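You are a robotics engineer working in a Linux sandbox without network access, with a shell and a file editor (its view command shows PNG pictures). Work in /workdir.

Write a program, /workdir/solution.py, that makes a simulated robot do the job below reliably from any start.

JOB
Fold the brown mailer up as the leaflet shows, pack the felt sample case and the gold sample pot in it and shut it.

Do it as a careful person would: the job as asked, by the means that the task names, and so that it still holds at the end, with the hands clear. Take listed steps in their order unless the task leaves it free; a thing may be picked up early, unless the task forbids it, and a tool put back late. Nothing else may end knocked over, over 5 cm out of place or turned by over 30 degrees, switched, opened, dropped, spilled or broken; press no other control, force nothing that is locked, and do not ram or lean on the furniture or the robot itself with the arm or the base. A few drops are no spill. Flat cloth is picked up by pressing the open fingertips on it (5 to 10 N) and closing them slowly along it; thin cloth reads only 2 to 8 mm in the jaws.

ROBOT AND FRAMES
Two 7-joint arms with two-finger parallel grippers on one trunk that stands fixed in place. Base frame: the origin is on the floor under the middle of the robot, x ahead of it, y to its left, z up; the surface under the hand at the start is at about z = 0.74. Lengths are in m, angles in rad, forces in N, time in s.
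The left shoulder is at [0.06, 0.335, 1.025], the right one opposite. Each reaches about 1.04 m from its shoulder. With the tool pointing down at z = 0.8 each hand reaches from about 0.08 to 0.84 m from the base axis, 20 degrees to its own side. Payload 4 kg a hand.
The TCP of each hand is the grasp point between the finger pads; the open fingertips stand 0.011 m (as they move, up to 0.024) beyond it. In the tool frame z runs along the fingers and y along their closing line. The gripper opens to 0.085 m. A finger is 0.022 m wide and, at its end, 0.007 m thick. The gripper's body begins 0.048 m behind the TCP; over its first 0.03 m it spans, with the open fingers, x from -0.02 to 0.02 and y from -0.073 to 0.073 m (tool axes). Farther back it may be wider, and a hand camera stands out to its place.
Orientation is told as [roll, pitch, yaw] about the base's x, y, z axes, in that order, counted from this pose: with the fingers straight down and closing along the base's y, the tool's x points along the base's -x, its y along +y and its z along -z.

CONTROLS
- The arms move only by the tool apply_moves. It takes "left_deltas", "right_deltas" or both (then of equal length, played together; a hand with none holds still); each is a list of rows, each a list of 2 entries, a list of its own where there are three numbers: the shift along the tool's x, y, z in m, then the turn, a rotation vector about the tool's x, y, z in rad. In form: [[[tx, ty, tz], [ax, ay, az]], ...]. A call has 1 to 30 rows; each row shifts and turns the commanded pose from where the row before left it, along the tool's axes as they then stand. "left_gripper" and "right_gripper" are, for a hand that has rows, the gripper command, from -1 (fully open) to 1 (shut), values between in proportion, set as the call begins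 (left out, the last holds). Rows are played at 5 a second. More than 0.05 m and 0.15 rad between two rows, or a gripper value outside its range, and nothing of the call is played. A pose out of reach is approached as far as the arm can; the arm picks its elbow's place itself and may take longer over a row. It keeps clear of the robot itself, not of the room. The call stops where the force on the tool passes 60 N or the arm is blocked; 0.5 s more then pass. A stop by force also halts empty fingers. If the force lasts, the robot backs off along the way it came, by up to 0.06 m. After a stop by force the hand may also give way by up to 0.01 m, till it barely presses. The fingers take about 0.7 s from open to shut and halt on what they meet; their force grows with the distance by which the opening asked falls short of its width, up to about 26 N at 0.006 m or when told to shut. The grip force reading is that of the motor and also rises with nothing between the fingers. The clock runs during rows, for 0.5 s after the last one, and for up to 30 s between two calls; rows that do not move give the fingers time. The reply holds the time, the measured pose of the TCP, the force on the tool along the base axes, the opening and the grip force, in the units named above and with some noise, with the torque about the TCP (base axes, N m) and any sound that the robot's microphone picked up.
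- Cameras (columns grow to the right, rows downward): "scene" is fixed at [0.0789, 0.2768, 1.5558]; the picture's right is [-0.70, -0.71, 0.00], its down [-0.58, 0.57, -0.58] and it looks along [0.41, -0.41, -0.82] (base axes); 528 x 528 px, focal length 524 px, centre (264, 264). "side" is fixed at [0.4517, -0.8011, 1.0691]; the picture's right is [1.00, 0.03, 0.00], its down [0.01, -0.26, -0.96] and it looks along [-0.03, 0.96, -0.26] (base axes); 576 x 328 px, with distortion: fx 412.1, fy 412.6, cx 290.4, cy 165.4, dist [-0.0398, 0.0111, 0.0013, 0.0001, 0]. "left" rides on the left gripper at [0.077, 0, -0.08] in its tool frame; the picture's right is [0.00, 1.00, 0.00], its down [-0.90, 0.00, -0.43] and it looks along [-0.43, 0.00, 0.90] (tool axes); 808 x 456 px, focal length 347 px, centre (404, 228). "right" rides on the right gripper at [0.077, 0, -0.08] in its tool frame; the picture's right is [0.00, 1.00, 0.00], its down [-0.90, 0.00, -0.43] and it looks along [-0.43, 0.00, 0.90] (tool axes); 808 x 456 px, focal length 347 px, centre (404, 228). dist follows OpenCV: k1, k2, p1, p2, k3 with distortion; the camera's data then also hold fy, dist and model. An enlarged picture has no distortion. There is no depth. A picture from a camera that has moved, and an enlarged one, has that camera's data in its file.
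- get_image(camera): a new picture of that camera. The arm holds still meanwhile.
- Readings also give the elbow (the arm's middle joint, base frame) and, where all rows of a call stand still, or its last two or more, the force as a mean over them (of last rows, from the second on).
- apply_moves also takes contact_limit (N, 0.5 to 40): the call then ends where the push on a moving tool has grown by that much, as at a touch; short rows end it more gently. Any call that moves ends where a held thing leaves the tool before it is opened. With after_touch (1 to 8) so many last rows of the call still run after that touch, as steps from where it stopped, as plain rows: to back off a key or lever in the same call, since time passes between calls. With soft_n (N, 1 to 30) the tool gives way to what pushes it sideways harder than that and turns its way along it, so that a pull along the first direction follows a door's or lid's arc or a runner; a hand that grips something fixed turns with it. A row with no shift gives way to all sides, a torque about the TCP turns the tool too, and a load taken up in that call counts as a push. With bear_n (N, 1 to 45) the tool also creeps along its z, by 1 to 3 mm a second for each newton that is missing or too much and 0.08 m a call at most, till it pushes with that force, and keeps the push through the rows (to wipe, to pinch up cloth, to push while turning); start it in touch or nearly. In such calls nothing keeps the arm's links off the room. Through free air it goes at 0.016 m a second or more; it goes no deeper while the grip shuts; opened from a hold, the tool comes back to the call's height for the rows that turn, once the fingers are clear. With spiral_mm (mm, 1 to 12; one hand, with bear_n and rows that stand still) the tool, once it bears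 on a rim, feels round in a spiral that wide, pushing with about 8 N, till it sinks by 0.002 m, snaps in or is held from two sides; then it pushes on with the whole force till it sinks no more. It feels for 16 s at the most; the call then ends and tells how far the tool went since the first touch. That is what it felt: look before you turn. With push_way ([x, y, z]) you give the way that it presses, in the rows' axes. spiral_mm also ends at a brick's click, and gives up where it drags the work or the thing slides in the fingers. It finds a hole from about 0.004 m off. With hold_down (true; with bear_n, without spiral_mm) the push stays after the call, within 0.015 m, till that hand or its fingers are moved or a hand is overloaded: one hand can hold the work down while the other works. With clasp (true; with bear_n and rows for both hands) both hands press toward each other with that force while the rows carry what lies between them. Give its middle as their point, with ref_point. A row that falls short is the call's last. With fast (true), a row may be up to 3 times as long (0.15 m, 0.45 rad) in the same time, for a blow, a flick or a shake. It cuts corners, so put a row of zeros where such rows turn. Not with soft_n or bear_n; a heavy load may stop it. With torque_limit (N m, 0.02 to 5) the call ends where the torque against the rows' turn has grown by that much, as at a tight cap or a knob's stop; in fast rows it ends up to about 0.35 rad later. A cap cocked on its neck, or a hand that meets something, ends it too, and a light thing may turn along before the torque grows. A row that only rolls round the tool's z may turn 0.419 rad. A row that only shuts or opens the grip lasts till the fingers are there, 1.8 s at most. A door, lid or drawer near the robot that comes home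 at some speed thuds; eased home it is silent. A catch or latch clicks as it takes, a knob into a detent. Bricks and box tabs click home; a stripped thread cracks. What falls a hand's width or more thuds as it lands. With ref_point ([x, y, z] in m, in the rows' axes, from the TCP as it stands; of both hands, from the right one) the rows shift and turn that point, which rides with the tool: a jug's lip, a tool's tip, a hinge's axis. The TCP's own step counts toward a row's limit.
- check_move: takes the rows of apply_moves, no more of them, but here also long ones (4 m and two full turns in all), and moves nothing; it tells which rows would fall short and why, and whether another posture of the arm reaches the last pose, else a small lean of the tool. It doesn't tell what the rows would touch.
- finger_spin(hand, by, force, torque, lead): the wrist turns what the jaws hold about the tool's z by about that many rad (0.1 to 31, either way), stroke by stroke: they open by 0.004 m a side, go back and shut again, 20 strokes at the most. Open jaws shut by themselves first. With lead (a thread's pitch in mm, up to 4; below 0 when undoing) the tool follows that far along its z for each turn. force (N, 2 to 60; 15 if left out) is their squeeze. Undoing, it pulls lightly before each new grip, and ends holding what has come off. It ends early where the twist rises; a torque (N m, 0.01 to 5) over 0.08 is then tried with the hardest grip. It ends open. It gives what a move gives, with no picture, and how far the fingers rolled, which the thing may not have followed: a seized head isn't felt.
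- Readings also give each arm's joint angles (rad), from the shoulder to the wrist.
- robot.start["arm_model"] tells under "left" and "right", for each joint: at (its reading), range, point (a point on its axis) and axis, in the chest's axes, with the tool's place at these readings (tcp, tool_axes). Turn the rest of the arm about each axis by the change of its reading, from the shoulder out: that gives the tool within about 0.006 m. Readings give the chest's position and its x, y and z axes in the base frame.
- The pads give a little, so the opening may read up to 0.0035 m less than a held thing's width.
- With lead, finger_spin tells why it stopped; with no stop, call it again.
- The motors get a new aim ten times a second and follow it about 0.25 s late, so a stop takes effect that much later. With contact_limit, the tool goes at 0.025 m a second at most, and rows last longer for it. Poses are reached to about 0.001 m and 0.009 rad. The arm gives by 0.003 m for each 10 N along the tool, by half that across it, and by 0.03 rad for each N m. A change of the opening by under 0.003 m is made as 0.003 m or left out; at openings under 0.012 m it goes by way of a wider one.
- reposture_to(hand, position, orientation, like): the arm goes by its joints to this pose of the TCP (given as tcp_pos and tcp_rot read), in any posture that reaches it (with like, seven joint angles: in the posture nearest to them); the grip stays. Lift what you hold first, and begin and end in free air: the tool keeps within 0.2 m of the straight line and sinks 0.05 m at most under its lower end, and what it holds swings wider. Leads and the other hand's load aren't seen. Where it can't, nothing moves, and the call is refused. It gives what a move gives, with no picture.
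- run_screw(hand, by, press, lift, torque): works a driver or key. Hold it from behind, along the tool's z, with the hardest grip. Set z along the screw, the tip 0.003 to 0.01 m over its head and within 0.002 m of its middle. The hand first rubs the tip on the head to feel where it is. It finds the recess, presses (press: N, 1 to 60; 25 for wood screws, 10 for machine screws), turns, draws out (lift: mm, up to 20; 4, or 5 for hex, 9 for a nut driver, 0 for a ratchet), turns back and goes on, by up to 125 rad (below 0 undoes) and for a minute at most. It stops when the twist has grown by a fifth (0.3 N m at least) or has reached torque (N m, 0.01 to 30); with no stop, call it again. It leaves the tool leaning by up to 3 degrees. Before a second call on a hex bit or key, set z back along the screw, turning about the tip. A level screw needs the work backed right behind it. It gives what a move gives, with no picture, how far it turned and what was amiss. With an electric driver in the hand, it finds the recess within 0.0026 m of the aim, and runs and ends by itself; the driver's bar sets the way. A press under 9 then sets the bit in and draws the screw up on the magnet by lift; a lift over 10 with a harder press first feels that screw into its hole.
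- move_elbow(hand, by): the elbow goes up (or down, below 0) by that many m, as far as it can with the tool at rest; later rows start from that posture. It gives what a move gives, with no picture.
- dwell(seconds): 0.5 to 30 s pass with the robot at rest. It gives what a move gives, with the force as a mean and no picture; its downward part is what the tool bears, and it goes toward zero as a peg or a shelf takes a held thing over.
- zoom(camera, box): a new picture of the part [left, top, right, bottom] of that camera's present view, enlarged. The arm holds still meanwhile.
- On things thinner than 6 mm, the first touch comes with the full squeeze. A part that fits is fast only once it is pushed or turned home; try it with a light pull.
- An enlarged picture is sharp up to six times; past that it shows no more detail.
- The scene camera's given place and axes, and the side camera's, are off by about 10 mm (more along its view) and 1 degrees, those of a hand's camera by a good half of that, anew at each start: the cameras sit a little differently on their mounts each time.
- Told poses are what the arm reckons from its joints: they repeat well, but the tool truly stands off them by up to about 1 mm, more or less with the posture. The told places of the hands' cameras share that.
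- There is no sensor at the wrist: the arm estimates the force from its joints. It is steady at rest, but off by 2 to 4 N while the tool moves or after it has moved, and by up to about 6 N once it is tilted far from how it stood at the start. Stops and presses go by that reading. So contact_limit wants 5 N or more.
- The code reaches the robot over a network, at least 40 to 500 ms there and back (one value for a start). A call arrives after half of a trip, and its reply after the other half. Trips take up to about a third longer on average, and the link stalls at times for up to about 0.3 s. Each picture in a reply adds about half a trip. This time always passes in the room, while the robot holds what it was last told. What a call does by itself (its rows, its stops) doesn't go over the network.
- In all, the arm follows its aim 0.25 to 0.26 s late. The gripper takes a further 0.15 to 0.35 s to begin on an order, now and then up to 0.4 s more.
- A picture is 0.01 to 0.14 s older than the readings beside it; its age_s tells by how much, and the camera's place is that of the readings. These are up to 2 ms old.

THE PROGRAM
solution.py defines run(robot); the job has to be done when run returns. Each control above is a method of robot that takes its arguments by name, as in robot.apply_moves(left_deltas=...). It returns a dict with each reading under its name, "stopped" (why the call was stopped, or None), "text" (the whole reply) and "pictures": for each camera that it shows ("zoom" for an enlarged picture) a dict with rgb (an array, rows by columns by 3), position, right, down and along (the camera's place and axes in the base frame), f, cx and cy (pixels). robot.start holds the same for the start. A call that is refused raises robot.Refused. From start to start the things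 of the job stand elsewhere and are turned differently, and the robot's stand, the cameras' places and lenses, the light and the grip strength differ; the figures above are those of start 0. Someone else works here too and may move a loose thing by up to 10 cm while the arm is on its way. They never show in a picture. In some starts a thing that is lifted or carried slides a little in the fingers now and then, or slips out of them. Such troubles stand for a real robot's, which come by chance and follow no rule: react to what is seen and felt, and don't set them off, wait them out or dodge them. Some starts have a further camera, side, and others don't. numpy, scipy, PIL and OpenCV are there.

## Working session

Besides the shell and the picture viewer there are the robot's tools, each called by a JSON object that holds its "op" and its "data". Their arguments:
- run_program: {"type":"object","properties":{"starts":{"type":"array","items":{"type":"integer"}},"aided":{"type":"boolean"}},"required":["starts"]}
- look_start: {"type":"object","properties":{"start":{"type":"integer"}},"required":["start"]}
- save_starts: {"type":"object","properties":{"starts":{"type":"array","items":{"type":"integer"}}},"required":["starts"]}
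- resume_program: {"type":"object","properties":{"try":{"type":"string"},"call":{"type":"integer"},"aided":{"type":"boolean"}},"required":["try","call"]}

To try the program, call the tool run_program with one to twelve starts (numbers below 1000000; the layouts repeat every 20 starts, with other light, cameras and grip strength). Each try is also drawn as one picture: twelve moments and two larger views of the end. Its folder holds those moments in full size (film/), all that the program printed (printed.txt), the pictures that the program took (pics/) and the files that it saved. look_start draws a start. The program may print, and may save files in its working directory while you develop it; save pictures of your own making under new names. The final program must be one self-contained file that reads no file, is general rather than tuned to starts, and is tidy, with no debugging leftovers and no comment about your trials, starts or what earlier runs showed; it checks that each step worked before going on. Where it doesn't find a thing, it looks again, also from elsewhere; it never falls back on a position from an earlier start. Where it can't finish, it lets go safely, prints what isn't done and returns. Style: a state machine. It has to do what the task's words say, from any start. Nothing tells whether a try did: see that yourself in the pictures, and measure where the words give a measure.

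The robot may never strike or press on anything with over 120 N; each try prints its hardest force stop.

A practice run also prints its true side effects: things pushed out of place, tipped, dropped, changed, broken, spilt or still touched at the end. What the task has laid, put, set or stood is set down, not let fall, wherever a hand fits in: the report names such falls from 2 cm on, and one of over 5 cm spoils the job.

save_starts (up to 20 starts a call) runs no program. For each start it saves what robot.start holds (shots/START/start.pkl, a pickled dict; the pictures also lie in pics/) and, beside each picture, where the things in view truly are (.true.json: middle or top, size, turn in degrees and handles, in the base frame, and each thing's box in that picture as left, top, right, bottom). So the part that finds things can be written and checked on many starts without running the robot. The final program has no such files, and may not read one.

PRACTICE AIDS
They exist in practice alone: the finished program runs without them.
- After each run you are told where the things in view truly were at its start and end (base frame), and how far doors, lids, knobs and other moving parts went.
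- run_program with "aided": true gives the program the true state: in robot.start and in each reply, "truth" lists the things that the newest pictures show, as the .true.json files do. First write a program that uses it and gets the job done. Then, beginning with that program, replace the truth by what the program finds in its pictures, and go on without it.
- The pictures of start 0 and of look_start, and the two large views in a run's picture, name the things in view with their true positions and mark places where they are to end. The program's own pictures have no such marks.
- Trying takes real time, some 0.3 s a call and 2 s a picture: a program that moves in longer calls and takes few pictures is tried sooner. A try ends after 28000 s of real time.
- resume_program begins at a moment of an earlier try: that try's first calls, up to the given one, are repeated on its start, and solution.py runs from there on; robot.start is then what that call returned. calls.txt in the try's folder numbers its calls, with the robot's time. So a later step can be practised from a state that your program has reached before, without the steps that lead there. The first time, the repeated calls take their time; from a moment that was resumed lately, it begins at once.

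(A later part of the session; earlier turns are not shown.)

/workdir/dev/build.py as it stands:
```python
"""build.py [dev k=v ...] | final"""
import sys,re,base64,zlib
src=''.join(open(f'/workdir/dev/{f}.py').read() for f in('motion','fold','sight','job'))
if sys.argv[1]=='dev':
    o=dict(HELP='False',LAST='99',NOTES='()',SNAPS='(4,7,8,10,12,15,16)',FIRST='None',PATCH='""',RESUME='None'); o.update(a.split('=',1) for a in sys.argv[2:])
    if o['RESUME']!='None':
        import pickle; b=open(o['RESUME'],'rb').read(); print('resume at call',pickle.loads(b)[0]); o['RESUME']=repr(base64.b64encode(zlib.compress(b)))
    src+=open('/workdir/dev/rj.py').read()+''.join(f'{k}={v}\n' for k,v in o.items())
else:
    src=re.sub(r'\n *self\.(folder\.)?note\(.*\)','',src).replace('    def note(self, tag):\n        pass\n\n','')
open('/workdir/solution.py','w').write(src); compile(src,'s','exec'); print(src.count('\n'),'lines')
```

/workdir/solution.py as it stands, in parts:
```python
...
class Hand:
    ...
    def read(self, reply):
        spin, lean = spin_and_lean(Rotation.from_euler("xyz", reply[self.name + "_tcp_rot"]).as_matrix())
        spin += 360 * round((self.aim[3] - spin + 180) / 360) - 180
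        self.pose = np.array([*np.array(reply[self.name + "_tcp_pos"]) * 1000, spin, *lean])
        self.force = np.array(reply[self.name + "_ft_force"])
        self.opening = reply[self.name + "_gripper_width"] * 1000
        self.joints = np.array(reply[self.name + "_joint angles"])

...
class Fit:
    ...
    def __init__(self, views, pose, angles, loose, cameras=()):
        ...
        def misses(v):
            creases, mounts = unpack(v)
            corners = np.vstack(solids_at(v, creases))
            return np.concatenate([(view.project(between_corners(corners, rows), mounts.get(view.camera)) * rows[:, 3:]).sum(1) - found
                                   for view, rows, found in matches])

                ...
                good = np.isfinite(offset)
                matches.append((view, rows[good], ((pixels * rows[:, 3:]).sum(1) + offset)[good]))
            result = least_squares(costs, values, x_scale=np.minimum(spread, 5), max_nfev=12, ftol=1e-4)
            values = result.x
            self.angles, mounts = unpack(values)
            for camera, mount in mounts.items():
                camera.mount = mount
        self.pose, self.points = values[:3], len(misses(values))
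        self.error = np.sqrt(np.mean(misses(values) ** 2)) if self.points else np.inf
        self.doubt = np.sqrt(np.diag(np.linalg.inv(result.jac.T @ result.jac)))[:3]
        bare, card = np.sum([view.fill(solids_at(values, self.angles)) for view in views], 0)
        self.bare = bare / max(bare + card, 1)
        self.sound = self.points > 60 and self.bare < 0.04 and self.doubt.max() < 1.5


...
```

```bash
cd /workdir; grep -n "\.error" dev/*.py | cut -c1-200; python - <<'E'
import sys; sys.path.insert(0,'dev'); from ed import *
sub('sight',"        self.error = np.sqrt(np.mean(misses(values) ** 2)) if self.points else np.inf\n","")
s=open('dev/rj.py').read()
import re
s2=re.sub(r"(\w+(\.\w+)*)\.error",r"0.0",s)
open('dev/rj.py','w').write(s2)
E
grep -n "0\.0:" dev/rj.py | cut -c1-250; python dev/build.py final; cp solution.py dev/final_v1.py
```

```text
dev/lj.py:26:    if not f.sound: print('      unsound',f.pose.round(1),f.points,'err %.2f bare %.3f'%(f.error,f.bare),f.doubt.round(1))
dev/rj.py:65:        log(f'    see #{S.n}',ok,len(fits),e.round(1),f'n{f.points} e{f.error:.1f} b{f.bare:.3f} d{f.doubt.max():.1f} {time.process_time()-t0:.1f}s',*[f'{short(k)}{v}'.replace(' ','') for
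dev/s1.py:13:    print(s,(p-T).round(),(F.pose-T).round(2),F.points,'err %.2f bare %.3f'%(F.error,F.bare),F.doubt.round(2),*[c.mount.round(1) for c in C.values()],'%.1f %.1f'%(t1-t,time.time()-t1))
dev/sight.py:251:        self.error = np.sqrt(np.mean(misses(values) ** 2)) if self.points else np.inf
dev/v2.py:14:    if not ok or off or abs(e).max()>2.6 or f.bare>.015: print(f'  #{t["n"]}',ok,len(fits),e.round(1),f'n{f.points} e{f.error:.1f} b{f.bare:.3f} d{f.doubt.max():.1f}',*[f'{short(k)}{v}'.r
65:        log(f'    see #{S.n}',ok,len(fits),e.round(1),f'n{f.points} e{0.0:.1f} b{f.bare:.3f} d{f.doubt.max():.1f} {time.process_time()-t0:.1f}s',*[f'{short(k)}{v}'.replace(' ','') for k,v in off.items()],*([f'{short(k)}{f.angles[k]:.0f}' for k in 
1678 lines
```

{"op": "run_program", "data": {"starts": [801,804,805,808,817], "aided": false}}

```text
start 801: the program ran to its end; ended at 915 s after 537 calls; force stops 0; side effects: none; picture: runs/065_start801/film.png
truly, at the start (base frame, m): brown mailer middle [0.432, 0.022, 0.741], turned -53.0 degrees; felt sample case middle [0.64, 0.287, 0.748], turned 163.0 degrees; brown mailer inside top [0.435, 0.024, 0.743], turned -53.0 degrees; gold sample pot middle [0.531, -0.24, 0.748], turned -29.0 degrees; brown mailer right inner wall middle [0.545, -0.128, 0.741], turned to 0.0 degrees (shut 90.0, open 0.0); brown mailer right wall top middle [0.526, -0.102, 0.741], turned to 0.0 degrees (shut 90.0, open 0.0); brown mailer right front ear middle [0.434, -0.121, 0.741], turned to -0.0 degrees (shut 90.0, open 0.0); brown mailer right outer wall middle [0.506, -0.076, 0.741], turned to -0.0 degrees (shut 90.0, open 0.0); brown mailer left lid wing middle [0.506, 0.208, 0.741], turned to 0.0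 degrees (shut 90.0, open 0.0); brown mailer right back ear middle [0.569, -0.019, 0.741], turned to 0.0 degrees (shut 90.0, open 0.0); brown mailer left back ear middle [0.43, 0.164, 0.741], turned to 0.0 degrees (shut 90.0, open 0.0); brown mailer lid middle [0.568, 0.125, 0.741], turned to -0.0 degrees (shut 90.0, open 0.0); brown mailer front wall middle [0.364, -0.03, 0.741], turned to 0.0 degrees (shut 90.0, open 0.0); brown mailer tuck flap middle [0.632, 0.173, 0.741], turned to -0.0 degrees (shut 90.0, open 0.0); brown mailer back wall middle [0.501, 0.074, 0.741], turned to -0.0 degrees (shut 90.0, open 0.0); brown mailer left wall top middle [0.338, 0.146, 0.741], turned to 0.0 degrees (shut 90.0, open 0.0)
truly, at the end (base frame, m): brown mailer middle [0.434, -0.047, 0.741], turned -89.0 degrees; felt sample case middle [0.436, -0.022, 0.751], turned 21.0 degrees; brown mailer inside top [0.438, -0.047, 0.743], turned -89.0 degrees; gold sample pot middle [0.436, -0.086, 0.751], turned -4.0 degrees; brown mailer right wall top middle [0.436, -0.137, 0.801], turned to 86.7 degrees (shut 90.0, open 0.0); brown mailer left wall top middle [0.432, 0.043, 0.8], turned to 90.8 degrees (shut 90.0, open 0.0); brown mailer right outer wall middle [0.436, -0.14, 0.771], turned to 89.5 degrees (shut 90.0, open 0.0); brown mailer right lid wing middle [0.436, -0.129, 0.776], turned to 90.9 degrees (shut 90.0, open 0.0); brown mailer left outer wall middle [0.432, 0.047, 0.771], turned to 89.5 degrees (shut 90.0, open 0.0); brown mailer left lid wing middle [0.433, 0.034, 0.777], turned to 94.0 degrees (shut 90.0, open 0.0); brown mailer right inner wall middle [0.436, -0.133, 0.772], turned to 92.6 degrees (shut 90.0, open 0.0); brown mailer left inner wall middle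 [0.432, 0.039, 0.771], turned to 88.5 degrees (shut 90.0, open 0.0); brown mailer left back ear middle [0.463, 0.044, 0.769], turned to 89.5 degrees (shut 90.0, open 0.0); brown mailer right front ear middle [0.404, -0.138, 0.77], turned to 89.5 degrees (shut 90.0, open 0.0); brown mailer right back ear middle [0.467, -0.136, 0.769], turned to 89.5 degrees (shut 90.0, open 0.0); brown mailer left front ear middle [0.4, 0.043, 0.77], turned to 89.5 degrees (shut 90.0, open 0.0)
truly, parts that move: brown mailer right inner wall turns from 90 (shut) to 0 (open) degrees: 0 at the start, -13.7 to 117.6 on the way, 92.6 at the end; brown mailer right wall top turns from 90 (shut) to 0 (open) degrees: 0 at the start, -3.5 to 94.9 on the way, 86.7 at the end; brown mailer right front ear turns from 90 (shut) to 0 (open) degrees: -0 at the start, -78.8 to 137.8 on the way, 89.5 at the end; brown mailer right outer wall turns from 90 (shut) to 0 (open) degrees: -0 at the start, -0.1 to 91 on the way, 89.5 at the end; brown mailer left lid wing turns from 90 (shut) to 0 (open) degrees: 0 at the start, -1.5 to 172 on the way, 94 at the end; brown mailer right back ear turns from 90 (shut) to 0 (open) degrees: 0 at the start, -70.3 to 130.7 on the way, 89.5 at the end; brown mailer left back ear turns from 90 (shut) to 0 (open) degrees: 0 at the start, -70.3 to 133.4 on the way, 89.5 at the end; brown mailer lid turns from 90 (shut) to 0 (open) degrees: -0 at the start, -24.7 to 91.2 on the way, 91.2 at the end
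Done: the mailer is folded, packed and shut.

start 804: the program ran to its end; ended at 935 s after 554 calls; force stops 0; side effects: none; picture: runs/065_start804/film.png
truly, at the start (base frame, m): brown mailer middle [0.415, -0.025, 0.741], turned -116.0 degrees; felt sample case middle [0.686, 0.257, 0.748], turned 133.0 degrees; brown mailer inside top [0.419, -0.026, 0.743], turned -116.0 degrees; gold sample pot middle [0.534, -0.29, 0.748], turned 17.0 degrees; brown mailer left wall top middle [0.483, 0.116, 0.741], turned to 0.0 degrees (shut 90.0, open 0.0); brown mailer left front ear middle [0.389, 0.115, 0.741], turned to -0.0 degrees (shut 90.0, open 0.0); brown mailer left outer wall middle [0.469, 0.086, 0.741], turned to -0.0 degrees (shut 90.0, open 0.0); brown mailer left inner wall middle [0.497, 0.145, 0.741], turned to 0.0 degrees (shut 90.0, open 0.0); brown mailer left back ear middle [0.541, 0.042, 0.741], turned to 0.0 degrees (shut 90.0, open 0.0); brown mailer right lid wing middle [0.525, -0.192, 0.741], turned to 0.0 degrees (shut 90.0, open 0.0); brown mailer front wall middle [0.338, 0.012, 0.741], turned to 0.0 degrees (shut 90.0, open 0.0); brown mailer right back ear middle [0.442, -0.165, 0.741], turned to 0.0 degrees (shut 90.0, open 0.0); brown mailer right inner wall middle [0.334, -0.194, 0.741], turned to 0.0 degrees (shut 90.0, open 0.0); brown mailer back wall middle [0.493, -0.062, 0.741], turned to -0.0 degrees (shut 90.0, open 0.0); brown mailer right wall top middle [0.348, -0.165, 0.741], turned to 0.0 degrees (shut 90.0, open 0.0); brown mailer right outer wall middle [0.362, -0.136, 0.741], turned to -0.0 degrees (shut 90.0, open 0.0)
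truly, at the end (base frame, m): brown mailer middle [0.448, -0.043, 0.741], turned -94.0 degrees; felt sample case middle [0.451, -0.015, 0.751], turned 16.0 degrees; brown mailer inside top [0.452, -0.043, 0.743], turned -94.0 degrees; gold sample pot middle [0.447, -0.081, 0.751], turned 37.0 degrees; brown mailer left wall top middle [0.454, 0.047, 0.8], turned to 91.0 degrees (shut 90.0, open 0.0); brown mailer right wall top middle [0.443, -0.133, 0.801], turned to 85.6 degrees (shut 90.0, open 0.0); brown mailer left outer wall middle [0.454, 0.05, 0.771], turned to 89.5 degrees (shut 90.0, open 0.0); brown mailer right lid wing middle [0.444, -0.124, 0.777], turned to 91.1 degrees (shut 90.0, open 0.0); brown mailer left lid wing middle [0.454, 0.037, 0.777], turned to 94.6 degrees (shut 90.0, open 0.0); brown mailer right outer wall middle [0.443, -0.136, 0.771], turned to 89.5 degrees (shut 90.0, open 0.0); brown mailer right inner wall middle [0.443, -0.129, 0.772], turned to 93.6 degrees (shut 90.0, open 0.0); brown mailer left inner wall middle [0.454, 0.043, 0.771], turned to 88.3 degrees (shut 90.0, open 0.0); brown mailer left back ear middle [0.485, 0.045, 0.769], turned to 89.5 degrees (shut 90.0, open 0.0); brown mailer right front ear middle [0.411, -0.131, 0.77], turned to 89.5 degrees (shut 90.0, open 0.0); brown mailer left front ear middle [0.422, 0.049, 0.77], turned to 89.5 degrees (shut 90.0, open 0.0); brown mailer right back ear middle [0.474, -0.135, 0.769], turned to 89.5 degrees (shut 90.0, open 0.0)
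truly, parts that move: brown mailer left wall top turns from 90 (shut) to 0 (open) degrees: 0 at the start, -3.6 to 98 on the way, 91 at the end; brown mailer left front ear turns from 90 (shut) to 0 (open) degrees: -0 at the start, -78.9 to 147.9 on the way, 89.5 at the end; brown mailer left outer wall turns from 90 (shut) to 0 (open) degrees: -0 at the start, -0.1 to 90.5 on the way, 89.5 at the end; brown mailer left inner wall turns from 90 (shut) to 0 (open) degrees: 0 at the start, -13.2 to 109.8 on the way, 88.3 at the end; brown mailer left back ear turns from 90 (shut) to 0 (open) degrees: 0 at the start, -69.5 to 134.6 on the way, 89.5 at the end; brown mailer right lid wing turns from 90 (shut) to 0 (open) degrees: 0 at the start, 0 to 172 on the way, 91.1 at the end; brown mailer front wall turns from 90 (shut) to 0 (open) degrees: 0 at the start, 0 to 161.5 on the way, 89.2 at the end; brown mailer right back ear turns from 90 (shut) to 0 (open) degrees: 0 at the start, -69.5 to 131.4 on the way, 89.5 at the end
Done: the mailer is folded, packed and shut.

start 805: the program ran to its end; ended at 866 s after 545 calls; force stops 0; side effects: none; picture: runs/065_start805/film.png
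truly, at the start (base frame, m): brown mailer middle [0.488, 0.148, 0.741], turned -151.0 degrees; felt sample case middle [0.475, 0.422, 0.748], turned -62.0 degrees; brown mailer inside top [0.49, 0.144, 0.743], turned -151.0 degrees; gold sample pot middle [0.529, -0.218, 0.748], turned -106.0 degrees; brown mailer right lid wing middle [0.479, -0.052, 0.741], turned to 0.0 degrees (shut 90.0, open 0.0); brown mailer tuck flap middle [0.608, -0.073, 0.741], turned to -0.0 degrees (shut 90.0, open 0.0); brown mailer lid middle [0.57, -0.002, 0.741], turned to -0.0 degrees (shut 90.0, open 0.0); brown mailer right back ear middle [0.428, 0.019, 0.741], turned to 0.0 degrees (shut 90.0, open 0.0); brown mailer back wall middle [0.529, 0.072, 0.741], turned to -0.0 degrees (shut 90.0, open 0.0); brown mailer left lid wing middle [0.661, 0.047, 0.741], turned to 0.0 degrees (shut 90.0, open 0.0); brown mailer front wall middle [0.447, 0.223, 0.741], turned to 0.0 degrees (shut 90.0, open 0.0); brown mailer left front ear middle [0.548, 0.277, 0.741], turned to -0.0 degrees (shut 90.0, open 0.0); brown mailer right outer wall middle [0.38, 0.089, 0.741], turned to -0.0 degrees (shut 90.0, open 0.0); brown mailer left back ear middle [0.629, 0.129, 0.741], turned to 0.0 degrees (shut 90.0, open 0.0); brown mailer right wall top middle [0.351, 0.073, 0.741], turned to 0.0 degrees (shut 90.0, open 0.0); brown mailer right inner wall middle [0.323, 0.058, 0.741], turned to 0.0 degrees (shut 90.0, open 0.0)
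truly, at the end (base frame, m): brown mailer middle [0.436, -0.062, 0.741], turned -89.0 degrees; felt sample case middle [0.436, -0.036, 0.751], turned -160.0 degrees; brown mailer inside top [0.44, -0.062, 0.743], turned -89.0 degrees; gold sample pot middle [0.436, -0.099, 0.751], turned -68.0 degrees; brown mailer left wall top middle [0.434, 0.028, 0.801], turned to 89.9 degrees (shut 90.0, open 0.0); brown mailer right wall top middle [0.437, -0.153, 0.801], turned to 84.1 degrees (shut 90.0, open 0.0); brown mailer left lid wing middle [0.435, 0.018, 0.777], turned to 92.8 degrees (shut 90.0, open 0.0); brown mailer left outer wall middle [0.434, 0.031, 0.771], turned to 89.5 degrees (shut 90.0, open 0.0); brown mailer right lid wing middle [0.437, -0.144, 0.777], turned to 90.4 degrees (shut 90.0, open 0.0); brown mailer right outer wall middle [0.437, -0.156, 0.771], turned to 89.6 degrees (shut 90.0, open 0.0); brown mailer left inner wall middle [0.434, 0.024, 0.772], turned to 89.4 degrees (shut 90.0, open 0.0); brown mailer right inner wall middle [0.437, -0.149, 0.772], turned to 95.1 degrees (shut 90.0, open 0.0); brown mailer left back ear middle [0.465, 0.028, 0.769], turned to 89.5 degrees (shut 90.0, open 0.0); brown mailer right front ear middle [0.405, -0.153, 0.77], turned to 89.5 degrees (shut 90.0, open 0.0); brown mailer left front ear middle [0.402, 0.027, 0.77], turned to 89.5 degrees (shut 90.0, open 0.0); brown mailer right back ear middle [0.468, -0.152, 0.769], turned to 89.5 degrees (shut 90.0, open 0.0)
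truly, parts that move: brown mailer right lid wing turns from 90 (shut) to 0 (open) degrees: 0 at the start, 0 to 172 on the way, 90.4 at the end; brown mailer tuck flap turns from 90 (shut) to 0 (open) degrees: -0 at the start, -28.8 to 115.5 on the way, 88.7 at the end; brown mailer lid turns from 90 (shut) to 0 (open) degrees: -0 at the start, -23.7 to 90.9 on the way, 90.9 at the end; brown mailer right back ear turns from 90 (shut) to 0 (open) degrees: 0 at the start, -72.7 to 128.3 on the way, 89.5 at the end; brown mailer back wall turns from 90 (shut) to 0 (open) degrees: -0 at the start, -0 to 162.3 on the way, 91.2 at the end; brown mailer left lid wing turns from 90 (shut) to 0 (open) degrees: 0 at the start, -1.5 to 172 on the way, 92.8 at the end; brown mailer front wall turns from 90 (shut) to 0 (open) degrees: 0 at the start, 0 to 161.5 on the way, 89.2 at the end; brown mailer left front ear turns from 90 (shut) to 0 (open) degrees: -0 at the start, -78.9 to 146.6 on the way, 89.5 at the end
Done: the mailer is folded, packed and shut.

start 808: the program ran to its end; ended at 805 s after 521 calls; force stops 0; side effects: none; picture: runs/065_start808/film.png
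truly, at the start (base frame, m): brown mailer middle [0.408, -0.025, 0.741], turned -69.0 degrees; felt sample case middle [0.363, 0.251, 0.748], turned -87.0 degrees; brown mailer inside top [0.412, -0.023, 0.743], turned -69.0 degrees; gold sample pot middle [0.288, -0.275, 0.748], turned 13.0 degrees; brown mailer left lid wing middle [0.531, 0.133, 0.741], turned to 0.0 degrees (shut 90.0, open 0.0); brown mailer left back ear middle [0.446, 0.113, 0.741], turned to 0.0 degrees (shut 90.0, open 0.0); brown mailer lid middle [0.567, 0.036, 0.741], turned to -0.0 degrees (shut 90.0, open 0.0); brown mailer tuck flap middle [0.643, 0.065, 0.741], turned to -0.0 degrees (shut 90.0, open 0.0); brown mailer back wall middle [0.489, 0.006, 0.741], turned to -0.0 degrees (shut 90.0, open 0.0); brown mailer right inner wall middle [0.475, -0.201, 0.741], turned to 0.0 degrees (shut 90.0, open 0.0); brown mailer left outer wall middle [0.364, 0.09, 0.741], turned to -0.0 degrees (shut 90.0, open 0.0); brown mailer left wall top middle [0.352, 0.121, 0.741], turned to 0.0 degrees (shut 90.0, open 0.0); brown mailer left inner wall middle [0.341, 0.151, 0.741], turned to 0.0 degrees (shut 90.0, open 0.0); brown mailer right wall top middle [0.464, -0.17, 0.741], turned to 0.0 degrees (shut 90.0, open 0.0); brown mailer right outer wall middle [0.452, -0.14, 0.741], turned to -0.0 degrees (shut 90.0, open 0.0); brown mailer right lid wing middle [0.605, -0.061, 0.741], turned to 0.0 degrees (shut 90.0, open 0.0)
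truly, at the end (base frame, m): brown mailer middle [0.434, -0.053, 0.741], turned -92.0 degrees; felt sample case middle [0.436, -0.023, 0.751], turned -163.0 degrees; brown mailer inside top [0.438, -0.053, 0.743], turned -92.0 degrees; gold sample pot middle [0.434, -0.091, 0.751], turned 48.0 degrees; brown mailer right wall top middle [0.43, -0.143, 0.801], turned to 84.9 degrees (shut 90.0, open 0.0); brown mailer left wall top middle [0.438, 0.038, 0.801], turned to 90.1 degrees (shut 90.0, open 0.0); brown mailer right lid wing middle [0.431, -0.134, 0.777], turned to 90.4 degrees (shut 90.0, open 0.0); brown mailer right outer wall middle [0.43, -0.146, 0.771], turned to 89.5 degrees (shut 90.0, open 0.0); brown mailer left lid wing middle [0.438, 0.028, 0.777], turned to 93.0 degrees (shut 90.0, open 0.0); brown mailer left outer wall middle [0.438, 0.041, 0.771], turned to 89.5 degrees (shut 90.0, open 0.0); brown mailer right inner wall middle [0.431, -0.139, 0.772], turned to 94.4 degrees (shut 90.0, open 0.0); brown mailer left inner wall middle [0.438, 0.034, 0.771], turned to 89.2 degrees (shut 90.0, open 0.0); brown mailer right front ear middle [0.399, -0.141, 0.77], turned to 89.5 degrees (shut 90.0, open 0.0); brown mailer right back ear middle [0.461, -0.144, 0.769], turned to 89.5 degrees (shut 90.0, open 0.0); brown mailer left back ear middle [0.469, 0.036, 0.769], turned to 89.5 degrees (shut 90.0, open 0.0); brown mailer left front ear middle [0.406, 0.039, 0.77], turned to 89.5 degrees (shut 90.0, open 0.0)
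truly, parts that move: brown mailer left lid wing turns from 90 (shut) to 0 (open) degrees: 0 at the start, -1.4 to 172 on the way, 93 at the end; brown mailer left back ear turns from 90 (shut) to 0 (open) degrees: 0 at the start, -69 to 133.4 on the way, 89.5 at the end; brown mailer lid turns from 90 (shut) to 0 (open) degrees: -0 at the start, -25 to 90.8 on the way, 90.8 at the end; brown mailer tuck flap turns from 90 (shut) to 0 (open) degrees: -0 at the start, -28.1 to 112.9 on the way, 88.8 at the end; brown mailer back wall turns from 90 (shut) to 0 (open) degrees: -0 at the start, -0 to 161.6 on the way, 91.2 at the end; brown mailer right inner wall turns from 90 (shut) to 0 (open) degrees: 0 at the start, -13.4 to 115.6 on the way, 94.4 at the end; brown mailer left outer wall turns from 90 (shut) to 0 (open) degrees: -0 at the start, -0.7 to 90.5 on the way, 89.5 at the end; brown mailer left wall top turns from 90 (shut) to 0 (open) degrees: 0 at the start, -3.6 to 97.9 on the way, 90.1 at the end
Done: the mailer is folded, packed and shut.

start 817: the program ran to its end; ended at 820 s after 506 calls; force stops 0; side effects: none; picture: runs/065_start817/film.png
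truly, at the start (base frame, m): brown mailer middle [0.455, -0.051, 0.741], turned -60.0 degrees; felt sample case middle [0.433, 0.269, 0.748], turned -105.0 degrees; brown mailer inside top [0.459, -0.049, 0.743], turned -60.0 degrees; gold sample pot middle [0.542, -0.315, 0.748], turned 82.0 degrees; brown mailer left lid wing middle [0.552, 0.125, 0.741], turned to 0.0 degrees (shut 90.0, open 0.0); brown mailer left back ear middle [0.471, 0.091, 0.741], turned to 0.0 degrees (shut 90.0, open 0.0); brown mailer right front ear middle [0.44, -0.193, 0.741], turned to -0.0 degrees (shut 90.0, open 0.0); brown mailer right inner wall middle [0.55, -0.214, 0.741], turned to 0.0 degrees (shut 90.0, open 0.0); brown mailer right wall top middle [0.533, -0.186, 0.741], turned to 0.0 degrees (shut 90.0, open 0.0); brown mailer right outer wall middle [0.517, -0.157, 0.741], turned to -0.0 degrees (shut 90.0, open 0.0); brown mailer left inner wall middle [0.361, 0.112, 0.741], turned to 0.0 degrees (shut 90.0, open 0.0); brown mailer left wall top middle [0.377, 0.084, 0.741], turned to 0.0 degrees (shut 90.0, open 0.0); brown mailer left outer wall middle [0.394, 0.056, 0.741], turned to -0.0 degrees (shut 90.0, open 0.0); brown mailer lid middle [0.603, 0.034, 0.741], turned to -0.0 degrees (shut 90.0, open 0.0); brown mailer right back ear middle [0.586, -0.108, 0.741], turned to 0.0 degrees (shut 90.0, open 0.0); brown mailer front wall middle [0.381, -0.094, 0.741], turned to 0.0 degrees (shut 90.0, open 0.0)
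truly, at the end (base frame, m): brown mailer middle [0.433, -0.05, 0.741], turned -91.0 degrees; felt sample case middle [0.436, -0.022, 0.751], turned -161.0 degrees; brown mailer inside top [0.437, -0.051, 0.743], turned -91.0 degrees; gold sample pot middle [0.432, -0.088, 0.751], turned 119.0 degrees; brown mailer left wall top middle [0.434, 0.04, 0.801], turned to 90.5 degrees (shut 90.0, open 0.0); brown mailer right wall top middle [0.431, -0.141, 0.801], turned to 88.9 degrees (shut 90.0, open 0.0); brown mailer left lid wing middle [0.434, 0.03, 0.777], turned to 93.0 degrees (shut 90.0, open 0.0); brown mailer left outer wall middle [0.434, 0.043, 0.771], turned to 89.5 degrees (shut 90.0, open 0.0); brown mailer right lid wing middle [0.432, -0.132, 0.777], turned to 90.5 degrees (shut 90.0, open 0.0); brown mailer left inner wall middle [0.434, 0.036, 0.771], turned to 88.8 degrees (shut 90.0, open 0.0); brown mailer right outer wall middle [0.431, -0.144, 0.771], turned to 89.5 degrees (shut 90.0, open 0.0); brown mailer left back ear middle [0.465, 0.039, 0.769], turned to 89.5 degrees (shut 90.0, open 0.0); brown mailer right inner wall middle [0.431, -0.137, 0.772], turned to 90.4 degrees (shut 90.0, open 0.0); brown mailer left front ear middle [0.402, 0.04, 0.77], turned to 89.5 degrees (shut 90.0, open 0.0); brown mailer right front ear middle [0.399, -0.14, 0.77], turned to 89.5 degrees (shut 90.0, open 0.0); brown mailer right back ear middle [0.462, -0.141, 0.769], turned to 89.5 degrees (shut 90.0, open 0.0)
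truly, parts that move: brown mailer left lid wing turns from 90 (shut) to 0 (open) degrees: 0 at the start, -1.5 to 172 on the way, 93 at the end; brown mailer left back ear turns from 90 (shut) to 0 (open) degrees: 0 at the start, -76.5 to 134.6 on the way, 89.5 at the end; brown mailer right front ear turns from 90 (shut) to 0 (open) degrees: -0 at the start, -78.8 to 136.4 on the way, 89.5 at the end; brown mailer right inner wall turns from 90 (shut) to 0 (open) degrees: 0 at the start, -14.5 to 115.3 on the way, 90.4 at the end; brown mailer right wall top turns from 90 (shut) to 0 (open) degrees: 0 at the start, -3.4 to 94.2 on the way, 88.9 at the end; brown mailer right outer wall turns from 90 (shut) to 0 (open) degrees: -0 at the start, -0.1 to 90.4 on the way, 89.5 at the end; brown mailer left inner wall turns from 90 (shut) to 0 (open) degrees: 0 at the start, -13.1 to 109.8 on the way, 88.8 at the end; brown mailer left wall top turns from 90 (shut) to 0 (open) degrees: 0 at the start, -3.6 to 98 on the way, 90.5 at the end
Done: the mailer is folded, packed and shut.
```

View /workdir/runs/065_start805/film.png

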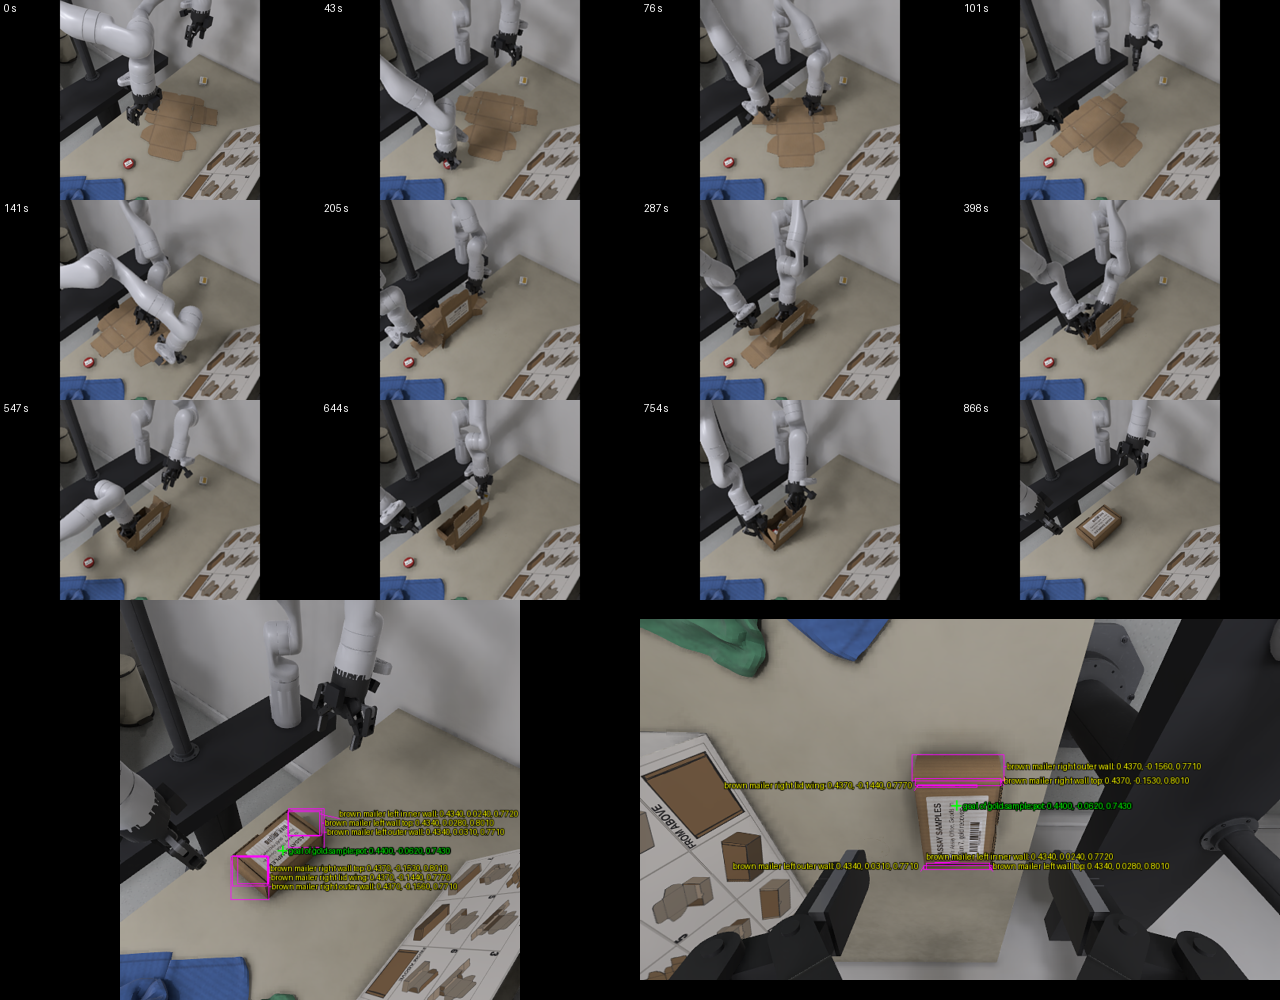

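```bash
cd /workdir; for d in runs/065_*; do echo $d; cat $d/printed.txt; grep -c "" $d/calls.txt; done; ls runs/065_start805 runs/065_start805/film; ls start0 start0/pics
```

```text
runs/065_start801
Done: the mailer is folded, packed and shut.
537
runs/065_start804
Done: the mailer is folded, packed and shut.
554
runs/065_start805
Done: the mailer is folded, packed and shut.
545
runs/065_start808
Done: the mailer is folded, packed and shut.
521
runs/065_start817
Done: the mailer is folded, packed and shut.
506
runs/065_start805:
calls.txt
film
film.png
pics
printed.txt
solution.py

runs/065_start805/film:
00_0s.png
01_43s.png
02_76s.png
03_101s.png
04_141s.png
05_205s.png
06_287s.png
07_398s.png
08_547s.png
09_644s.png
10_754s.png
11_866s.png
start0:
pics

start0/pics:
000_left.json
000_left.png
000_right.json
000_right.png
000_scene.json
000_scene.png
000_side.json
000_side.png
```

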